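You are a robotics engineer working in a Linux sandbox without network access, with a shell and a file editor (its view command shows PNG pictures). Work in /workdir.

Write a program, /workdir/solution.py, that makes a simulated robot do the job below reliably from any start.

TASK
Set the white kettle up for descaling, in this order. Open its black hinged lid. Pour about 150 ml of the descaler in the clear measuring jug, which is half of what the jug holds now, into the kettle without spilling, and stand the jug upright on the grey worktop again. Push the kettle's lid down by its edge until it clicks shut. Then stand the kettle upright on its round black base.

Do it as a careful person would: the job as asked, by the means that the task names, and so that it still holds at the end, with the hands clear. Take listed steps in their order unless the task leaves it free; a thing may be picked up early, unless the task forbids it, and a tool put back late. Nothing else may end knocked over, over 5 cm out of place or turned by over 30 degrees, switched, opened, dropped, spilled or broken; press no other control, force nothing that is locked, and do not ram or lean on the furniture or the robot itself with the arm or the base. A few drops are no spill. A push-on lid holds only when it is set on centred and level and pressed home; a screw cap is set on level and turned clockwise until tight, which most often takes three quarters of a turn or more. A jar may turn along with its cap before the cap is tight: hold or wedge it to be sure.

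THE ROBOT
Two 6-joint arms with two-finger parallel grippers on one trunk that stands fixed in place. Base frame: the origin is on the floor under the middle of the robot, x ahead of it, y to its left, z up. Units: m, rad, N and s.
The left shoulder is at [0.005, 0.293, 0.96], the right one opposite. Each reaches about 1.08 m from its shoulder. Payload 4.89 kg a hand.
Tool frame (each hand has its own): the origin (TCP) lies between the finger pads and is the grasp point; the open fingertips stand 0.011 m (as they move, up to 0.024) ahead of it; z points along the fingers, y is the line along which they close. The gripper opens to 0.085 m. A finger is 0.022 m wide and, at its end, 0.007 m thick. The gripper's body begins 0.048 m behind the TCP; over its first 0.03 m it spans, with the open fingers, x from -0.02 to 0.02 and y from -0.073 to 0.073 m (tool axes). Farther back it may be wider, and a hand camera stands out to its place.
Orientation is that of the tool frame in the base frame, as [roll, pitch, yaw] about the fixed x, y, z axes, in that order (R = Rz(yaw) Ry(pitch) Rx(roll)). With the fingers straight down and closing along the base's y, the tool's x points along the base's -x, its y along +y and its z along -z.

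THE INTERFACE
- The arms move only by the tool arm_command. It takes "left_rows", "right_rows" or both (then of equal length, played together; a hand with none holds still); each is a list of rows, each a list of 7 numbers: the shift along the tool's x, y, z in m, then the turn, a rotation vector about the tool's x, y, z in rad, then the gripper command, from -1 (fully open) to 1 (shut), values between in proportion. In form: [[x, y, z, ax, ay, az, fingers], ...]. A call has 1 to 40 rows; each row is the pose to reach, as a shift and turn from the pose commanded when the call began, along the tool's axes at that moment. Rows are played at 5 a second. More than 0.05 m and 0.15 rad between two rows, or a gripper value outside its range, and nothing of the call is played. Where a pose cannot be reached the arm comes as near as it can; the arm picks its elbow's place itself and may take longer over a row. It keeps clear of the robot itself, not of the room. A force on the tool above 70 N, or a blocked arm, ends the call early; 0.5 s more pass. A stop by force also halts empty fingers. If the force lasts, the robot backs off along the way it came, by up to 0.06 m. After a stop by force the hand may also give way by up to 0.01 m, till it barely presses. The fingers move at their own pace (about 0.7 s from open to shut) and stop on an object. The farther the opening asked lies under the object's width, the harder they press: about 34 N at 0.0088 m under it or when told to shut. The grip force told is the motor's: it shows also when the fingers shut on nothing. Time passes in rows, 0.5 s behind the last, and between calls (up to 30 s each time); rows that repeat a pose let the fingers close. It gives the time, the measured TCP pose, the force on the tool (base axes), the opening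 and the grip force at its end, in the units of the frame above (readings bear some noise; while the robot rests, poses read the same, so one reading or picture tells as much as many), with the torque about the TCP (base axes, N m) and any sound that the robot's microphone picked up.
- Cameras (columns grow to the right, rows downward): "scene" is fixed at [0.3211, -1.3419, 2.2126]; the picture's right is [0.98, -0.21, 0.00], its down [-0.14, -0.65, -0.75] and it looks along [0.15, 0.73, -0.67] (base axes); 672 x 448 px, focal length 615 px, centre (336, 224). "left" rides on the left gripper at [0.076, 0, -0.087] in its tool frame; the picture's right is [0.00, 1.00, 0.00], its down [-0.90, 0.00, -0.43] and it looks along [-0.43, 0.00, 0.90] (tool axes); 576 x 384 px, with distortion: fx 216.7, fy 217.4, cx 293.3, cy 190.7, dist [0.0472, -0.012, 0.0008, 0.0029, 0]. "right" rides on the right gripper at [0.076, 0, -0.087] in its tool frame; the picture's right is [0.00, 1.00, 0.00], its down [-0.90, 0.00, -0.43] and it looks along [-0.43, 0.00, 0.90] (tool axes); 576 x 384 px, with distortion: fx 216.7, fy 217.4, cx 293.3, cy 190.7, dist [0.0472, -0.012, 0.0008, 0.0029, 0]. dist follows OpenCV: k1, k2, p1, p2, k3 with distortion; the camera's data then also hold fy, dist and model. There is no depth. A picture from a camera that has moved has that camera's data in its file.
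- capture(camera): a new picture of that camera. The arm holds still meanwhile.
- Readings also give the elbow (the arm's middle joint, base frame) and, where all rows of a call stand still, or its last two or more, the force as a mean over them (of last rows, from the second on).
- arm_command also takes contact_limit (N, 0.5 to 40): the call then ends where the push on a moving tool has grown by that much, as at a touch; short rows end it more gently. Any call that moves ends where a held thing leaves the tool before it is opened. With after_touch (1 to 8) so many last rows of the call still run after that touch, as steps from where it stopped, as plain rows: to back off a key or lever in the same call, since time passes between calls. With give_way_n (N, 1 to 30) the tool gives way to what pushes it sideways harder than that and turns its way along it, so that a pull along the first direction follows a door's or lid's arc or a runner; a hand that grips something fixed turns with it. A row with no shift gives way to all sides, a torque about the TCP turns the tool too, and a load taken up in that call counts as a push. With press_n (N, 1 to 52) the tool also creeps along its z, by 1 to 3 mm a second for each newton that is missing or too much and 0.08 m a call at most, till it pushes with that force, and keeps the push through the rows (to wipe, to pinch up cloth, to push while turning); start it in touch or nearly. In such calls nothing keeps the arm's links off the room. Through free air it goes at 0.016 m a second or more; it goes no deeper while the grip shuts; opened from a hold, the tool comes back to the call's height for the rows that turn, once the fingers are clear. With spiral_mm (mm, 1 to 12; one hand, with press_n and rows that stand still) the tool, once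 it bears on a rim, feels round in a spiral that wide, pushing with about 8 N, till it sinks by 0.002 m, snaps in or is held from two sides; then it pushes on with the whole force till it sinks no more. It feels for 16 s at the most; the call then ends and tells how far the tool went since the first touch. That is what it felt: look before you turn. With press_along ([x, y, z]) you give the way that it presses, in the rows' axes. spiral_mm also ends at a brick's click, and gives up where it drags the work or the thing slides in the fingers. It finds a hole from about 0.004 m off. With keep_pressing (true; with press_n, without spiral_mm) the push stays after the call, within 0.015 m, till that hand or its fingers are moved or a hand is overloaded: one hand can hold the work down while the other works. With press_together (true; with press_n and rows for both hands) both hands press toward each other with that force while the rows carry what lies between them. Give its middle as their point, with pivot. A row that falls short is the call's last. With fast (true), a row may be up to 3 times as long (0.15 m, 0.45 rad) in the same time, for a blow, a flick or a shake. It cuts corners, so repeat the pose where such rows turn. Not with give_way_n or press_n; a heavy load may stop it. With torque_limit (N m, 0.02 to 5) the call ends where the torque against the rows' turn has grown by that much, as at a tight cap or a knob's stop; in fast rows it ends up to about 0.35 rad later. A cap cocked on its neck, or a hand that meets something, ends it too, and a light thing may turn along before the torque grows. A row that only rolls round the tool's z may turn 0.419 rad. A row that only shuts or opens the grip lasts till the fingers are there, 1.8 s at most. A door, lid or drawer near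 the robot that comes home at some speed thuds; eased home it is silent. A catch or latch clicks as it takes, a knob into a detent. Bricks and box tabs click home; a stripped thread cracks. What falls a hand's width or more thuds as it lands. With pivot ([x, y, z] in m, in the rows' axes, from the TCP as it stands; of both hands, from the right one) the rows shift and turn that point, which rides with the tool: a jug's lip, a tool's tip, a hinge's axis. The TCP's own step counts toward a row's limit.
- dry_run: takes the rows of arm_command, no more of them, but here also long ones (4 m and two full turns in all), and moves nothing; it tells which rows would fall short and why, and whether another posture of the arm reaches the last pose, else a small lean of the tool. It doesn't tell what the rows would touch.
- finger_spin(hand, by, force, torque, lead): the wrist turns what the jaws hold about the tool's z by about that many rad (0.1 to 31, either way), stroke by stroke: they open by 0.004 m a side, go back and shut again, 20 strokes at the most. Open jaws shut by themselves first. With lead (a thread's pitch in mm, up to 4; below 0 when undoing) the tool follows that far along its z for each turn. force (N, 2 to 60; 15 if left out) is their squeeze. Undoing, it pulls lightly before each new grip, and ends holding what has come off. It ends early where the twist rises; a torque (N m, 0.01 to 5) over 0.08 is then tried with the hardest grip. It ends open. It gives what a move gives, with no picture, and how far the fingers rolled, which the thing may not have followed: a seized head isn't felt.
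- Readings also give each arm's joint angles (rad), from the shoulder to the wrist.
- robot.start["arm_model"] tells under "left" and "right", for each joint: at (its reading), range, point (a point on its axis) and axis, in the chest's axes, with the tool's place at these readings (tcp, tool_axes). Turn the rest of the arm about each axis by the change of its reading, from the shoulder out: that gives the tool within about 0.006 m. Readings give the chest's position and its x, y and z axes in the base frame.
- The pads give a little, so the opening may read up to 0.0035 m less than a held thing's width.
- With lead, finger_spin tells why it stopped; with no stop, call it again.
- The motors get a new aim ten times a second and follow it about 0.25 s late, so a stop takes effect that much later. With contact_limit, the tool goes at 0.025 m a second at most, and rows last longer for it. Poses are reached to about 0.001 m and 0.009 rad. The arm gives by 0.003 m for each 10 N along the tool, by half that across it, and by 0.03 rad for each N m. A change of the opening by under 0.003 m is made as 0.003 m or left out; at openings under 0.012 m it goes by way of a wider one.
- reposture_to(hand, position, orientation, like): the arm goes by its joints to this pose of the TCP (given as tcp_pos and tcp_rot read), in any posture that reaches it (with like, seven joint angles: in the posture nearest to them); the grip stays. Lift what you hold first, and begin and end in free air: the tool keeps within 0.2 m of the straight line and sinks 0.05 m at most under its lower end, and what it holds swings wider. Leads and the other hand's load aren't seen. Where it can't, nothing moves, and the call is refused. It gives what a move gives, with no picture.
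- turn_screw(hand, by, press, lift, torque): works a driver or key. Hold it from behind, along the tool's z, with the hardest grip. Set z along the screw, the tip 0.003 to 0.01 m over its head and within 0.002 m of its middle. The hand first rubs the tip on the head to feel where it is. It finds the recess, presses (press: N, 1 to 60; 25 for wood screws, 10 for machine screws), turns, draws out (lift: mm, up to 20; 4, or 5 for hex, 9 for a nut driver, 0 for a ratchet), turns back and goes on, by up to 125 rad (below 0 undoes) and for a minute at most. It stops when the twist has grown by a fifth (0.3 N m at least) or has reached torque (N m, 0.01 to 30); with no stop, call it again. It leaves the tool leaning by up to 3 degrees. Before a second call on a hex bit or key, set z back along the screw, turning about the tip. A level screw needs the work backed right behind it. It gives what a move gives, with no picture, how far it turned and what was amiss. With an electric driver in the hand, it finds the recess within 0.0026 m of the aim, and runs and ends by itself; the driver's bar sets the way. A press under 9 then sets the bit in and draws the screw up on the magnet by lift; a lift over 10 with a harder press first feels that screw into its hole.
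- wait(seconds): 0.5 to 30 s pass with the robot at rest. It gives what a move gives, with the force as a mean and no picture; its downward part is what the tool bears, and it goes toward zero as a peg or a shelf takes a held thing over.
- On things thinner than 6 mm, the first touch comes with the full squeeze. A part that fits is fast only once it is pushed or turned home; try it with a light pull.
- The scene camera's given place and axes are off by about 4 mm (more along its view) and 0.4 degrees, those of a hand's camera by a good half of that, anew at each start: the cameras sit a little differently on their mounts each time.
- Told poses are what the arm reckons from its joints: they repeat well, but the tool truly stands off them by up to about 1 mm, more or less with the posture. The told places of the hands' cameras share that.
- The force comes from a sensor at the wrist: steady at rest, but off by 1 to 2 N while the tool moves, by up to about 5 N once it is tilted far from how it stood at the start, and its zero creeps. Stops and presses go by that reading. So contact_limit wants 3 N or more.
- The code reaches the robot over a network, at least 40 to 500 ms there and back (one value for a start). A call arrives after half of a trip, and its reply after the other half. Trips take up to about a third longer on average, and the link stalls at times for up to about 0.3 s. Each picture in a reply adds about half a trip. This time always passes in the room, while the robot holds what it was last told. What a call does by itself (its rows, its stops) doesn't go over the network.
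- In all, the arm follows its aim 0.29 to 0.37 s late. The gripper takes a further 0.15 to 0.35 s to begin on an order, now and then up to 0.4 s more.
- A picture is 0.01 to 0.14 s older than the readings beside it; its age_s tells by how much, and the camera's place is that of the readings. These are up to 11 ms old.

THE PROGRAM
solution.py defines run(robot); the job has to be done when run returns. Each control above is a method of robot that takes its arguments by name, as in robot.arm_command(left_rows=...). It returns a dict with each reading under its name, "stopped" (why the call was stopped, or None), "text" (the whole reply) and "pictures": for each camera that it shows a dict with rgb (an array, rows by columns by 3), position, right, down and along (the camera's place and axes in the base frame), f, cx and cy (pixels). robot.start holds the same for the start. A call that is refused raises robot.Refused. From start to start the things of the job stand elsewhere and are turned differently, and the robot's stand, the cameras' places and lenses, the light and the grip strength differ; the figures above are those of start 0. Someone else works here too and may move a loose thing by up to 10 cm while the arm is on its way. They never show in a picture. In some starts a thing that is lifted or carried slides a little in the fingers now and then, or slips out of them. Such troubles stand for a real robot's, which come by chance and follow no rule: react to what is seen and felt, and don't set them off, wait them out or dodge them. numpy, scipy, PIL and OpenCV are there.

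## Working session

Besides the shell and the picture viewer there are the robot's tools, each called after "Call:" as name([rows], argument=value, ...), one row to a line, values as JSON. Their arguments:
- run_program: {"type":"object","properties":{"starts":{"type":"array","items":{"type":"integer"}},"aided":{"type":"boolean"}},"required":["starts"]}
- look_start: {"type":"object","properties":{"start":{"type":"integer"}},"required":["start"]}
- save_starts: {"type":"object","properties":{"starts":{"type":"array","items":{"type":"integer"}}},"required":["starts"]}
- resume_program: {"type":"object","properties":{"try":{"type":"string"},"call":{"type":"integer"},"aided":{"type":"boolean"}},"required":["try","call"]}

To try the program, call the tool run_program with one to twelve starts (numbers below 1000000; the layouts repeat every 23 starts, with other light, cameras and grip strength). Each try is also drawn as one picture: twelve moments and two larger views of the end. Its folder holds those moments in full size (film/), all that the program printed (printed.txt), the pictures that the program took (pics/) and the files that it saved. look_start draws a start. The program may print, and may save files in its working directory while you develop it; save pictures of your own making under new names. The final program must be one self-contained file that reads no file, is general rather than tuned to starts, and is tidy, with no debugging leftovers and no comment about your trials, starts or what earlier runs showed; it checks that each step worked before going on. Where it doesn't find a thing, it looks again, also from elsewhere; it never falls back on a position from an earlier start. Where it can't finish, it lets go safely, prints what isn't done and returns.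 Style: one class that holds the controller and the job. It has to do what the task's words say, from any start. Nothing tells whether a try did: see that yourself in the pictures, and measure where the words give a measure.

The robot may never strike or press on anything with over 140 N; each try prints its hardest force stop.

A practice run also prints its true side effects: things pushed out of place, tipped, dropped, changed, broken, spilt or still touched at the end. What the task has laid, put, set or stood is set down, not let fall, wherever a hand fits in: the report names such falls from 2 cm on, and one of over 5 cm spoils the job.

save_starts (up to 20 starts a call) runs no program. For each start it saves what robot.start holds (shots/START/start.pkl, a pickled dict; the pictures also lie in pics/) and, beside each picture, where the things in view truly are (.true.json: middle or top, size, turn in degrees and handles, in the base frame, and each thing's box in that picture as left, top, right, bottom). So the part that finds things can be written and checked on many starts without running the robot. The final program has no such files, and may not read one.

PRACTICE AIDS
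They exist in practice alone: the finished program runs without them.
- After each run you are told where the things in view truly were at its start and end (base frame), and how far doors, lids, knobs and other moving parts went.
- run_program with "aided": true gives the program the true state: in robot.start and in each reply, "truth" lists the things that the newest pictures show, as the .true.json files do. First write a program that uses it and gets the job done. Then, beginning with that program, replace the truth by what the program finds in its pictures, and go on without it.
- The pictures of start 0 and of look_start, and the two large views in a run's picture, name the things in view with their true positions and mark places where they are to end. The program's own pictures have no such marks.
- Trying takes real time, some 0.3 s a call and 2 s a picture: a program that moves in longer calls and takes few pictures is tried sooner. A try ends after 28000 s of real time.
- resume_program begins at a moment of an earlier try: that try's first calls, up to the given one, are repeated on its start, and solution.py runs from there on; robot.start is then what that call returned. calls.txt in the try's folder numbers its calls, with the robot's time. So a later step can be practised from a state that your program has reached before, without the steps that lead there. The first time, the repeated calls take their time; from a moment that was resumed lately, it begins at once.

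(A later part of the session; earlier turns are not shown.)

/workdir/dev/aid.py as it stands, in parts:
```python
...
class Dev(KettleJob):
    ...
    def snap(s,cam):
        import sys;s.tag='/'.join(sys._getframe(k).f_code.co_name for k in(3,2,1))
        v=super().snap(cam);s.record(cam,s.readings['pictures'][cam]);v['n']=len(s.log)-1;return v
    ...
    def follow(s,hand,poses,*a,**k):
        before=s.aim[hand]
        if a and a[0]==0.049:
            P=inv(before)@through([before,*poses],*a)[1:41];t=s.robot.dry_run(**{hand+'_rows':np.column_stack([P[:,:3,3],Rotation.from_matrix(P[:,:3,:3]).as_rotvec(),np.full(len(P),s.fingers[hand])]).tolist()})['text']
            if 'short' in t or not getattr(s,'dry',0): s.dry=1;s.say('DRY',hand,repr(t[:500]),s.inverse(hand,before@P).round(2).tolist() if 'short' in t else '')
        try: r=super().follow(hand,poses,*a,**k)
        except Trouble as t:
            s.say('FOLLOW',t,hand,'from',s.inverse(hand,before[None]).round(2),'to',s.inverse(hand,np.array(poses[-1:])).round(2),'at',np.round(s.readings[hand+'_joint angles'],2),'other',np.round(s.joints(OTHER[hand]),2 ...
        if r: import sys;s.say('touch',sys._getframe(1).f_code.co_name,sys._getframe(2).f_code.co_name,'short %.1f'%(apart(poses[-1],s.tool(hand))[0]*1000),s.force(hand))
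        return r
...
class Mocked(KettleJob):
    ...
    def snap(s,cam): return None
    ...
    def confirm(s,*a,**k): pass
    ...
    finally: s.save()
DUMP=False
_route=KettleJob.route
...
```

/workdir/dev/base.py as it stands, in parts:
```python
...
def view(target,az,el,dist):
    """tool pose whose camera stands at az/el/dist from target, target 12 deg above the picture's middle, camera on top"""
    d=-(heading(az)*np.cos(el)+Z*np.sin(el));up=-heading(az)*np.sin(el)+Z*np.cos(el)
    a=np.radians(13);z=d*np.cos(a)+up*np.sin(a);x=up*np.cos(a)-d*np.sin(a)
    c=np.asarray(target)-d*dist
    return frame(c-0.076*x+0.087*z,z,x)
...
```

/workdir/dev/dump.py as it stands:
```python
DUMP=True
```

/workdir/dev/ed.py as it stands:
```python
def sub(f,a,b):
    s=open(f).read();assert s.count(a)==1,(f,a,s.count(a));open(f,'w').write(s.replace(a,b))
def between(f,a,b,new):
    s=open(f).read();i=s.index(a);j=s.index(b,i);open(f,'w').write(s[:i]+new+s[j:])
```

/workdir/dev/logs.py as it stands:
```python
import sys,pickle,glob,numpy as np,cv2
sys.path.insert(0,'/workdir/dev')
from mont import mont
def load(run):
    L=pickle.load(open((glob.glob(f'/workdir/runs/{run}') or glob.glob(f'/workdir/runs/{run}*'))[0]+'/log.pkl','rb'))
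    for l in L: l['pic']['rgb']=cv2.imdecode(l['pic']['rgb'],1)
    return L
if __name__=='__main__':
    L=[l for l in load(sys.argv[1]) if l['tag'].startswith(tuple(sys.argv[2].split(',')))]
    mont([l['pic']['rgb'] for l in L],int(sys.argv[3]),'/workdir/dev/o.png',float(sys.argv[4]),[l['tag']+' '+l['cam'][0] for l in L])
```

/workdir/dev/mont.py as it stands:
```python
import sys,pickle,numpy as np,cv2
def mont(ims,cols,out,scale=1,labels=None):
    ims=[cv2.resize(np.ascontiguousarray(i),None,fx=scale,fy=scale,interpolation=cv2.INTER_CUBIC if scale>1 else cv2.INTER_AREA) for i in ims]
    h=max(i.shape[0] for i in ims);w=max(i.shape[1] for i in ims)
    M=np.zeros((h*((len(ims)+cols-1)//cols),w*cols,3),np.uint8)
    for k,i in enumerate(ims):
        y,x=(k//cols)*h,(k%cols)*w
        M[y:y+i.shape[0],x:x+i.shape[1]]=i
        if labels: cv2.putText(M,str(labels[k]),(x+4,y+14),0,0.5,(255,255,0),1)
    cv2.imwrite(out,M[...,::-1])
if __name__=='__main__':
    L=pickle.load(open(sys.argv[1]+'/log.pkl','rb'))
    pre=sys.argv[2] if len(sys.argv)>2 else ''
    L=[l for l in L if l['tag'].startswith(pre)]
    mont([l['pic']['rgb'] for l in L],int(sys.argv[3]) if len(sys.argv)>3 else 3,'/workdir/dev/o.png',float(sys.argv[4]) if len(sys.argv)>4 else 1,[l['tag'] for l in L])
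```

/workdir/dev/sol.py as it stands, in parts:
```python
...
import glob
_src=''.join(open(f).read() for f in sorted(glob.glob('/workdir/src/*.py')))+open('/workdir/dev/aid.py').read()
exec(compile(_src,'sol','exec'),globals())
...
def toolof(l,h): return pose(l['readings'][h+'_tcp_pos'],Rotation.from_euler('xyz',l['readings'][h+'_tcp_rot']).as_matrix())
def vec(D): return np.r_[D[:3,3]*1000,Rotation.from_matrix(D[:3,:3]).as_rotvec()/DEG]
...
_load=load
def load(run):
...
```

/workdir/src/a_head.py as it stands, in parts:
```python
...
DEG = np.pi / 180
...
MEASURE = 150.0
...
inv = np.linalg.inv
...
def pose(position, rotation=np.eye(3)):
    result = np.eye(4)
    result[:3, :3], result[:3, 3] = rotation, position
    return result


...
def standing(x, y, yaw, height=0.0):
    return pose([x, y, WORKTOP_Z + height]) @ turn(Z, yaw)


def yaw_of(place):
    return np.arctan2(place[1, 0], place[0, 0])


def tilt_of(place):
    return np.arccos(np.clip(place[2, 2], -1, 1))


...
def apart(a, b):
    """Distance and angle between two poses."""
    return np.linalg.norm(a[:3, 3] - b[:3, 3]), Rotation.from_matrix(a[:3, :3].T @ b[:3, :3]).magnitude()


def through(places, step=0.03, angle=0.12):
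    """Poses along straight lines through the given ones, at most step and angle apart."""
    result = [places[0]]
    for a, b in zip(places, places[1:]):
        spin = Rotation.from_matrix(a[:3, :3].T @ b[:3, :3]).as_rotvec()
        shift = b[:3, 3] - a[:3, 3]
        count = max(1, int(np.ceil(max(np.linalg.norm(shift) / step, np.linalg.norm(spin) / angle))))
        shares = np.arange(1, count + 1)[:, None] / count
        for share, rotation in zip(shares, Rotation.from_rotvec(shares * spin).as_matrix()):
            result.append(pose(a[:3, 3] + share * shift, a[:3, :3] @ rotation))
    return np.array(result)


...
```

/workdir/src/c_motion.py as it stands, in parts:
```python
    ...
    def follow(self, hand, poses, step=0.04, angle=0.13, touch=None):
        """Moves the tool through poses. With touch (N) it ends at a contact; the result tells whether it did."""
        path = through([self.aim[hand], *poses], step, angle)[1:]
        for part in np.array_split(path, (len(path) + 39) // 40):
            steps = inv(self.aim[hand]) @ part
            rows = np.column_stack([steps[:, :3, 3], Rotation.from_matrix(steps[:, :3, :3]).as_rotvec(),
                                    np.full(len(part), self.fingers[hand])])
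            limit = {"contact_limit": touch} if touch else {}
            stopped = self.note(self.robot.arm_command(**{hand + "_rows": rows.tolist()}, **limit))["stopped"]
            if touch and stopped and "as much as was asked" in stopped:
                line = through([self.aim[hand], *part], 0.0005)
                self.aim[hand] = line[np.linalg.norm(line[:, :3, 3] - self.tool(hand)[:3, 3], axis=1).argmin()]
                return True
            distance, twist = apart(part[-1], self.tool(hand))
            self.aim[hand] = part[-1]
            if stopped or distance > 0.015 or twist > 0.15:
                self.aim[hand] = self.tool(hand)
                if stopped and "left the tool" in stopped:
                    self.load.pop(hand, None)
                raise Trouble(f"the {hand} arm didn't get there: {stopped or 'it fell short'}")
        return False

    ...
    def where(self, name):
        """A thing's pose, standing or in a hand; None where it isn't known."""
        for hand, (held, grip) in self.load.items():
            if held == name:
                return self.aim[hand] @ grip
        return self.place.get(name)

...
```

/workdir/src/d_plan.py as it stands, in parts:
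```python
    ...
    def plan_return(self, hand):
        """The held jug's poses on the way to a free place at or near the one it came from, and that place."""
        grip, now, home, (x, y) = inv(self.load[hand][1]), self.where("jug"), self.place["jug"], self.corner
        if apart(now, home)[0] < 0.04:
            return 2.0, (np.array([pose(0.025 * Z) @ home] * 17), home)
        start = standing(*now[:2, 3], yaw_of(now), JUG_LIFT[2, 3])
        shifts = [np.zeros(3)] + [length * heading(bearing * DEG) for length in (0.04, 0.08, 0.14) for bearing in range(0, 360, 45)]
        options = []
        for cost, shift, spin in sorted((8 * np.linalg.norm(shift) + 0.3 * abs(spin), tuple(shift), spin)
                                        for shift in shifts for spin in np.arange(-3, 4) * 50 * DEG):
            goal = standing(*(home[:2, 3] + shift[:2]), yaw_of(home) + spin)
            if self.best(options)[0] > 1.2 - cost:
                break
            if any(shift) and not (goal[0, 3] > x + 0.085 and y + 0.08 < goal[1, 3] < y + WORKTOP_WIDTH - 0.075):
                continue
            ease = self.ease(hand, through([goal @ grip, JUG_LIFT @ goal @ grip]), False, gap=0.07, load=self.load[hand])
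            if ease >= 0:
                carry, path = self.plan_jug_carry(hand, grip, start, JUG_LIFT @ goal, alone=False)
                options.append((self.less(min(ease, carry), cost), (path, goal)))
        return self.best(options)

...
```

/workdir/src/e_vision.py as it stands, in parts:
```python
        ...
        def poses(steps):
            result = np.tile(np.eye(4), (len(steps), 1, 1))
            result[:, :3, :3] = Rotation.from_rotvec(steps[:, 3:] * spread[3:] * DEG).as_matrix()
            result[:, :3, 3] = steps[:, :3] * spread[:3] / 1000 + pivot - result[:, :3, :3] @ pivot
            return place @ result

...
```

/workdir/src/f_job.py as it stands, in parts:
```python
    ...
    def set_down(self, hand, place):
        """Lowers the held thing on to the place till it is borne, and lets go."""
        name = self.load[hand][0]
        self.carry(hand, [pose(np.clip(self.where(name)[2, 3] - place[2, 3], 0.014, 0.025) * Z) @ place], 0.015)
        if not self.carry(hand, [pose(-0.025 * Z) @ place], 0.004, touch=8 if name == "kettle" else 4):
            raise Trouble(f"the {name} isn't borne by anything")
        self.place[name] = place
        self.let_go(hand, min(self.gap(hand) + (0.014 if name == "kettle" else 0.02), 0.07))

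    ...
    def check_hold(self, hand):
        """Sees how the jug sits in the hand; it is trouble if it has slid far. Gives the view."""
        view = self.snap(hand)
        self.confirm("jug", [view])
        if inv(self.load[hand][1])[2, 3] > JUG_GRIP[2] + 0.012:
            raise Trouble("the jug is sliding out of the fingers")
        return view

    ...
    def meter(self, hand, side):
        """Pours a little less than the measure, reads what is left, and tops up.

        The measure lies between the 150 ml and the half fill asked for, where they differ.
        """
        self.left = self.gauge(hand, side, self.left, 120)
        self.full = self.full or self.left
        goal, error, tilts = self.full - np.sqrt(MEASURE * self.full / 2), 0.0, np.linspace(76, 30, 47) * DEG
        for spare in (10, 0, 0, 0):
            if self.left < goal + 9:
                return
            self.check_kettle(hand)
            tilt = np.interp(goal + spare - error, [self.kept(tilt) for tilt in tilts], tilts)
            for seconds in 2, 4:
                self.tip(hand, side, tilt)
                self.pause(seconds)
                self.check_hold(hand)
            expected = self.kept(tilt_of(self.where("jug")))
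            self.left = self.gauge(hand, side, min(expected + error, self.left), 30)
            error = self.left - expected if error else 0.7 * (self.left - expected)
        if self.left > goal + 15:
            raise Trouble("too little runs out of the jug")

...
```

```bash
cd /workdir; grep "DRY" runs/040_*/events.txt | cut -c1-400 | head -12; grep -h "jug\|level\|GAUGE\|tip\|RECOVER\|touch" runs/040_start10/events.txt | cut -c1-150
```

```text
runs/040_start10/events.txt:    0 DRY left 'every row is in reach' 
runs/040_start10/events.txt:   27 DRY right 'right hand would fall short: row 25, 26, 27, 28, 29, 30, 31, 32, 33, 34 (row 25: joint 6 at its end (1 is at the shoulder); short by 0.002 m and 2.077 rad; another posture of the arm reaches the last pose)' [[-0.08, -0.1, 1.54, 1.79, 1.12, -2.07], [-0.06, -0.1, 1.54, 1.78, 1.14, -1.93], [-0.05, -0.09, 1.54, 1.77, 1.15, -1.79], [-0.04, -0.09, 1.53, 1.77,
runs/040_start12/events.txt:    0 DRY left 'every row is in reach' 
runs/040_start12/events.txt:   56 DRY right 'right hand would fall short: row 25 (row 25: joint 6 at its end (1 is at the shoulder); short by 0.002 m and 0.82 rad; another posture of the arm reaches the last pose)' [[0.84, 0.48, 0.88, 1.15, 2.22, -0.33], [0.83, 0.49, 0.86, 1.14, 2.2, -0.21], [0.82, 0.5, 0.85, 1.13, 2.19, -0.09], [0.81, 0.5, 0.83, 1.11, 2.17, 0.02], [0.8, 0.51, 0.81, 1.1, 2.15, 0.1
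runs/040_start12/events.txt:  200 DRY right 'right hand would fall short: row 26, 27 (row 26: joint 6 at its end (1 is at the shoulder); short by 0.006 m and 1.222 rad; another posture of the arm reaches the last pose)' [[0.59, 0.19, 1.46, 1.9, 1.28, -0.71], [0.58, 0.19, 1.43, 1.88, 1.29, -0.6], [0.57, 0.18, 1.4, 1.86, 1.29, -0.48], [0.55, 0.18, 1.37, 1.84, 1.29, -0.37], [0.54, 0.18, 1.35, 1.81, 1
runs/040_start12/events.txt:  225 DRY right 'right hand would fall short: row 26, 27, 28, 29, 30, 31, 32, 33, 34, 35, 36 (row 26: joint 6 at its end (1 is at the shoulder); short by 0.003 m and 2.042 rad; another posture of the arm reaches the last pose)' [[0.66, -0.03, 1.53, 1.86, 1.95, 2.11], [0.67, -0.03, 1.56, 1.91, 1.96, 1.98], [0.68, -0.03, 1.59, 1.96, 1.98, 1.85], [0.69, -0.04, 1.62, 2.02, 
runs/040_start18/events.txt:    0 DRY left 'every row is in reach' 
runs/040_start19/events.txt:    0 DRY left 'every row is in reach' 
runs/040_start19/events.txt:   21 DRY right 'right hand would fall short: row 26, 27, 28, 29, 30, 31, 32, 33, 34, 35 (row 26: joint 6 at its end (1 is at the shoulder); short by 0.001 m and 2.199 rad; another posture of the arm reaches the last pose)' [[-0.08, -0.09, 1.53, 1.78, 1.13, -2.08], [-0.07, -0.08, 1.52, 1.76, 1.15, -1.94], [-0.06, -0.08, 1.5, 1.74, 1.17, -1.81], [-0.04, -0.07, 1.49, 1.72
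runs/040_start20/events.txt:    0 DRY left 'every row is in reach' 
runs/040_start20/events.txt:   83 DRY right 'right hand would fall short: row 25, 26, 27, 28 (row 25: joint 6 at its end (1 is at the shoulder); short by 0.007 m and 1.257 rad; another posture of the arm reaches the last pose)' [[0.97, 0.67, 0.72, 1.45, 1.94, 1.29], [0.95, 0.65, 0.74, 1.46, 1.93, 1.15], [0.94, 0.64, 0.75, 1.47, 1.92, 1.01], [0.93, 0.63, 0.77, 1.48, 1.91, 0.87], [0.92, 0.61, 0.78, 
runs/040_start20/events.txt:  198 DRY right 'right hand would fall short: row 26, 27, 28 (row 26: joint 3 at its end (1 is at the shoulder); short by 0.008 m and 3.176 rad; another posture of the arm reaches the last pose)' [[0.74, 0.51, 1.04, 1.56, 1.59, -2.15], [0.75, 0.52, 1.01, 1.55, 1.6, -2.01], [0.76, 0.54, 0.98, 1.55, 1.61, -1.88], [0.77, 0.55, 0.95, 1.54, 1.63, -1.75], [0.77, 0.57, 0.92, 1
   27 search survey/look 5 jug q0.45/273 err [-3 -1 0|0.0 0.0 -1.4]
  119 fit inspect/look 10 jug q0.49/96 mv [0 0 1|-0.1 0.0 0.3] err [-2 -1 1|-0.1 0.0 -1.1]
  125 fit take/reach_for 11 jug q0.61/77 mv [1 0 0|-0.2 0.0 1.2] err [-1 -1 0|-0.2 0.0 0.0]
  135 fit pour/check_hold 12 jug* q0.62/53 mv [-2 0 2|0.1 2.0 1.3] err [-1 0 1|0.0 0.3 1.4] gap52.0/20
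  145 fit pour/check_hold 14 jug* q0.60/58 mv [-3 0 -25|-0.2 -0.0 0.0] err [-1 0 0|-0.2 -0.0 1.1] gap48.4/13
  145 RECOVER
  150 fit recover/put_jug_back 15 jug* q0.62/58 mv [1 2 0|0.8 -0.4 -0.8] err [1 1 0|0.8 -0.7 0.1] gap48.4/20
  154 fit recover/put_jug_back 16 jug* q0.62/59 mv [1 1 0|0.5 -0.1 -0.2] err [-1 1 0|0.5 0.3 0.0] gap48.4/21
  159 touch carry set_down short 25.6 [ 0.5 -0.1 -3.3]
  193 search survey/look 19 jug q0.42/240 err [-2 -1 0|0.0 0.0 -1.1]
  206 fit inspect/look 20 jug q0.50/95 mv [2 0 0|-0.2 -0.1 0.3] err [0 -1 0|-0.2 -0.1 -0.8]
  210 fit take/reach_for 21 jug q0.59/77 mv [0 0 0|-0.2 -0.0 0.7] err [0 0 0|-0.2 -0.0 -0.2]
  220 fit pour/check_hold 22 jug* q0.62/53 mv [-3 -1 2|-0.0 1.9 2.1] err [0 0 1|-0.0 0.2 1.9] gap52.0/20
  230 fit pour/check_hold 24 jug* q0.63/53 mv [0 0 -1|0.1 0.0 -0.6] err [0 0 -1|0.1 -0.3 0.8] gap52.0/20
  239 fit pour/check_hold 26 jug* q0.66/53 mv [0 -1 1|-0.0 0.1 0.5] err [0 0 0|-0.0 0.5 1.2] gap52.0/20
  246 fit pour/check_hold 28 jug* q0.56/52 mv [-1 0 2|-0.3 0.5 0.1] err [0 0 1|-0.3 0.1 1.3] gap52.0/20
  252 fit gauge/check_hold 29 jug* q0.51/53 mv [-2 0 0|-0.1 0.4 0.3] err [-1 2 1|1.2 0.5 1.6] gap52.0/20
  252 level tilt 43.6 294.0 15.0/-0.3
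  257 fit gauge/check_hold 30 jug* q0.54/53 mv [2 0 -2|0.1 -0.9 -1.3] err [0 2 -1|1.5 -0.4 0.3] gap52.0/20
  257 level tilt 41.9 304.0 16.9/0.3
  257 GAUGE expected 300 read 302
  257 tip 67.0
  265 fit meter/check_hold 32 jug* q0.55/53 mv [-1 0 2|-0.2 0.7 0.8] err [1 2 0|1.4 -0.3 1.5] gap51.7/19
  265 tip 67.0
  273 fit meter/check_hold 33 jug* q0.54/53 mv [0 0 0|0.2 0.1 0.0] err [-1 3 1|1.3 0.5 0.5] gap51.7/19
  279 fit gauge/check_hold 34 jug* q0.51/53 mv [-1 1 -1|0.4 0.6 0.2] err [-2 3 -1|1.6 0.7 1.5] gap51.7/19
  279 level tilt 43.4 168.0 14.2/2.6
  283 fit gauge/check_hold 35 jug* q0.54/53 mv [-1 0 2|-0.5 0.4 -1.1] err [-3 2 1|0.8 1.5 0.4] gap51.7/19
  283 level tilt 40.5 158.0 11.8/2.1
  283 GAUGE expected 164 read 164
  283 tip 67.6
  292 fit meter/check_hold 37 jug* q0.49/53 mv [2 0 -1|-0.0 -1.6 0.8] err [0 1 0|0.5 -0.4 1.0] gap51.7/19
  292 tip 67.6
  300 fit meter/check_hold 38 jug* q0.53/53 mv [-1 0 0|0.4 0.4 -0.3] err [0 7 0|6.0 -0.4 2.0] gap51.7/19
  306 fit gauge/check_hold 39 jug* q0.52/53 mv [-1 -1 0|-0.5 0.8 -0.8] err [-1 1 1|0.7 0.9 0.5] gap51.7/19
  306 level tilt 43.2 134.0 12.9/3.5
  310 fit gauge/check_hold 40 jug* q0.53/53 mv [1 0 -1|0.4 -0.7 0.2] err [1 1 0|0.5 -0.3 0.2] gap51.7/19
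  310 level tilt 41.7 142.0 13.0/2.6
  310 GAUGE expected 159 read 134
  320 fit pour/put_jug_back 41 jug* q0.68/52 mv [1 0 0|-0.3 0.0 1.1] err [0 0 1|-0.3 0.4 1.2] gap51.7/19
  326 fit pour/put_jug_back 42 jug* q0.62/54 mv [1 2 -12|0.8 -1.3 0.5] err [-1 1 0|0.8 0.5 0.5] gap48.8/19
  332 touch carry set_down short 23.7 [ 0.7  0.2 -1.6]
  348 fit inspect/look 43 jug q0.48/97 mv [-1 0 1|-0.1 -0.0 2.8] err [-2 -1 1|-0.1 -0.0 3.7]
  367 touch shut_lid insist short 10.8 [-0.7 -1.5  3.4]
  431 touch carry set_down short 26.4 [  0.6  -1.4 -12.6]
```

```bash
cd /workdir && for s in 8 12 18 19 20 21 22; do echo == $s; grep -h "level\|GAUGE\|tip\|RECOVER\|NOFIT\|MISS" runs/040_start$s/events.txt | cut -c1-100 | awk '{printf "%s; ", substr($0,7)} END {print ""}' | sed 's/level tilt/L/g; s/GAUGE expected/G/g'; done
```

```text
== 8
L 43.2 300.0 21.7/2.4; L 41.4 300.0 23.9/1.9; G 300 read 300; tip 67.0; tip 67.0; L 44.7 160.0 16.1/-0.1; L 40.4 156.0 15.9/1.8; G 159 read 158; 
== 12
L 43.4 290.0 21.7/0.9; L 41.1 294.0 22.5/2.1; G 300 read 292; tip 67.4; tip 67.4; L 43.5 158.0 21.1/1.0; L 41.3 150.0 19.3/1.3; G 154 read 156; tip 68.1; tip 68.1; L 44.4 138.0 20.5/0.5; L 40.9 134.0 22.1/0.7; G 144 read 136; 
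== 18
L 43.6 304.0 11.7/4.6; L 41.4 312.0 11.9/4.8; G 300 read 310; tip 66.6; tip 66.6; L 43.9 178.0 13.3/1.6; L 41.5 176.0 12.6/1.8; G 169 read 176; tip 67.5; tip 67.5; L 44.1 154.0 12.3/1.3; L 40.9 156.0 11.9/1.4; G 157 read 156; 
== 19
L 44.4 298.0 16.6/0.1; L 41.2 300.0 16.9/1.1; G 300 read 300; tip 67.0; tip 67.0; L 44.1 160.0 15.7/-0.9; L 41.3 162.0 12.6/0.2; G 160 read 160; tip 67.7; tip 67.7; L 44.2 148.0 14.7/-1.0; L 41.7 150.0 11.6/0.1; G 149 read 150; 
== 20
L 43.7 294.0 22.9/1.4; L 41.2 296.0 25.7/3.0; G 300 read 294; tip 67.3; tip 67.3; L 44.0 164.0 23.6/-0.2; L 41.2 164.0 25.4/0.6; G 155 read 164; tip 68.3; tip 68.3; L 43.4 144.0 22.3/-0.9; L 41.2 142.0 21.9/0.8; G 144 read 144; 
== 21
L 43.3 296.0 24.2/1.2; L 41.4 296.0 24.5/3.0; G 300 read 296; tip 67.2; tip 67.2; L 43.5 156.0 22.3/-0.6; L 40.9 156.0 22.7/-0.0; G 154 read 156; 
== 22
L 43.7 302.0 20.2/3.7; L 40.8 298.0 23.9/3.8; G 300 read 300; tip 67.0; tip 67.0; L 43.9 162.0 19.8/2.5; L 41.0 162.0 21.1/2.9; G 160 read 162; tip 67.8; tip 67.8; L 43.3 146.0 18.9/2.2; L 41.1 148.0 19.5/2.1; G 145 read 146; 
```

```bash
cd /workdir && cat > /tmp/tp.py <<'EOF'
import sys;sys.path.insert(0,'/workdir/dev')
from sol import *
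for run in sys.argv[1:]:
    L=_load(run) if 0 else __import__('logs').load(run);print(run);A=[];B=[];T=[]
    for i,l in enumerate(L[:-1]):
        if 'check_hold' in l['tag']:
            h=l['cam'];n=L[i+1]
            if h not in n['load']: continue
            F=l['aim'][h]@n['load'][h][1];t=toolof(l,h)
            D=inv(F)@t@inv(l['aim'][h])@F
            G=inv(F)@t
            A.append(vec(D)[4]);B.append(np.arctan2(G[0,2],-G[2,2])/DEG);T.append(tilt_of(F)/DEG)
    f=lambda a:' '.join('%5.1f'%x for x in a)
    print(' tilt',f(T));print(' sag ',f(A));print(' grip',f(B))
EOF
python3 /tmp/tp.py 040_start8 040_start10 040_start12 040_start18 040_start19 040_start20 040_start22
```

```text
040_start8
 tilt   2.0   0.2   0.1   0.2  43.2  41.4  66.5  67.1  44.7  40.4
 sag   -0.3  -0.3  -0.3  -0.2   0.4  -0.2   0.3   0.1  -0.3  -0.2
 grip  -1.1  -1.0  -0.9  -0.8  -0.6  -0.4  -0.4  -0.3  -0.5  -0.1
040_start10
 tilt   2.0   0.2   1.9   0.1   0.1   0.5  43.6  41.9  66.2  66.8  43.4  40.5  69.2  67.1  43.2  41.7
 sag   -0.4  -0.0  -0.3  -0.6  -0.2   0.2  -0.1  -0.1   0.3   0.3  -0.1   0.1  -0.1  -0.0  -0.2   0.1
 grip  -1.0  -1.4  -1.2  -0.9  -1.2  -1.1  -0.4  -1.4  -1.0  -0.9   0.0   0.3  -1.1  -0.7   0.2  -0.8
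040_start12
 tilt   1.5   0.2   0.1   0.6  43.4  41.1  67.5  67.4  43.5  41.3  67.3  68.1  44.4  40.9
 sag   -0.4  -0.5  -0.1   0.1   0.1  -0.0   0.3   0.2  -0.1   0.0   0.1   0.1  -0.2  -0.3
 grip  -1.6  -1.6  -2.0  -1.7  -1.1  -1.0  -1.4  -1.3  -0.5  -1.0  -0.3  -0.2  -0.4  -0.2
040_start18
 tilt   2.1   0.6   1.3   0.3  43.6  41.4  64.7  66.5  43.9  41.5  67.2  67.6  44.1  40.9
 sag   -0.2  -0.5  -0.0   0.1   0.1  -0.1   0.2  -0.0   0.1  -0.1  -0.0  -0.2  -0.1   0.0
 grip  -1.1  -1.3  -0.6  -0.9  -0.5  -0.7   0.9   1.2   1.2   1.0   1.2   1.2   1.1   1.0
040_start19
 tilt   2.1   0.5   0.4   0.8  44.4  41.2  66.7  67.1  44.1  41.3  66.8  67.7  44.2  41.7
 sag   -0.3  -0.2   0.1   0.0   0.4  -0.0  -0.0  -0.1  -0.2  -0.2   0.4   0.3   0.1  -0.1
 grip  -1.1  -0.6  -0.7  -0.2  -0.9  -0.7  -0.4  -0.3  -0.3  -0.5  -0.2  -0.2  -0.3  -0.8
040_start20
 tilt   1.8   0.1   0.5   1.3  43.7  41.2  65.9  67.4  44.0  41.2  68.2  68.4  43.4  41.2
 sag   -0.4  -0.5  -0.1   0.1   0.1  -0.1   0.4   0.3  -0.1  -0.3   0.3   0.1   0.3  -0.0
 grip  -1.2  -1.2  -2.1  -0.9  -0.7  -0.7   0.2   0.2   0.7   0.7   0.2   0.2   0.7   0.8
040_start22
 tilt   2.0   0.8   0.8   0.3  43.7  40.8  66.5  67.1  43.9  41.0  67.9  68.0  43.3  41.1
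 sag   -0.4  -0.6  -0.3  -0.1   0.1  -0.1   0.3   0.3  -0.2  -0.1   0.2  -0.1  -0.2   0.0
 grip  -1.1  -1.0  -0.9  -1.3  -1.2  -0.7  -0.6  -0.7  -0.1  -0.2  -0.7  -0.6   0.3  -0.1
```

```bash
cd /workdir && cat > /tmp/e.py <<'EOF'
import sys;sys.path.insert(0,'/workdir/dev')
from ed import *
sub('src/c_motion.py','''        for part in np.array_split(path, (len(path) + 39) // 40):''','''        rows_per_call = min(40, int(3 / angle))
        for part in np.array_split(path, int(np.ceil(len(path) / rows_per_call))):''')
sub('src/c_motion.py','''        """Moves the tool through poses. With touch (N) it ends at a contact; the result tells whether it did."""''',
'''        """Moves the tool through poses, by less than half a turn in a call.

        With touch (N) it ends at a contact; the result tells whether it did.
        """''')
sub('src/f_job.py','''np.clip(self.where(name)[2, 3] - place[2, 3], 0.014, 0.025)''','''np.clip(self.where(name)[2, 3] - place[2, 3], 0, 0.025)''')
sub('src/d_plan.py','''            return 2.0, (np.array([pose(0.025 * Z) @ home] * 17), home)''','''            return 2.0, (np.array([now] * 17), standing(*now[:2, 3], yaw_of(now)))''')
sub('src/f_job.py','''        view = self.snap(hand)
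        self.confirm("jug", [view])
''','''        view, before = self.snap(hand), self.load[hand][1]
        self.confirm("jug", [view])
        if apart(before, self.load[hand][1])[0] < 0.006:
            self.load[hand] = "jug", halfway(before, self.load[hand][1])
''')
sub('src/f_job.py','''        """Sees how the jug sits in the hand; it is trouble if it has slid far. Gives the view."""''','''        """Sees how the jug sits in the hand, averaging out small changes; a long slide is trouble. Gives the view."""''')
sub('src/a_head.py','''def through(places''','''def halfway(a, b):
    return pose((a[:3, 3] + b[:3, 3]) / 2, Rotation.from_matrix([a[:3, :3], b[:3, :3]]).mean().as_matrix())


def through(places''')
sub('src/f_job.py','''        goal, error, tilts = self.full - np.sqrt(MEASURE * self.full / 2), 0.0, np.linspace(76, 30, 47) * DEG''','''        goal, error, tilts = self.full - np.sqrt(MEASURE * self.full / 2), 0.0, np.linspace(76, 30, 47) * DEG''')
sub('src/f_job.py','''            error = self.left - expected if error else 0.7 * (self.left - expected)''','''            error += 0.7 * (self.left - expected - error)''')
between('dev/aid.py',"        if a and a[0]==0.049:","        try: r=super()","")
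sub('dev/aid.py','DUMP=False','DUMP=True')
EOF
python3 /tmp/e.py && dev/mk.sh aid && python3 dev/mock.py 3 7
```

```text
3: slide4 routeX1.1 W Poured 150 ml of 300 ml.
W Done.
  sim 222 calls 93 cpu 4.7
7: slide4 slide1 W Poured 150 ml of 300 ml.
slide1 W Done.
  sim 288 calls 113 cpu 17.9
```

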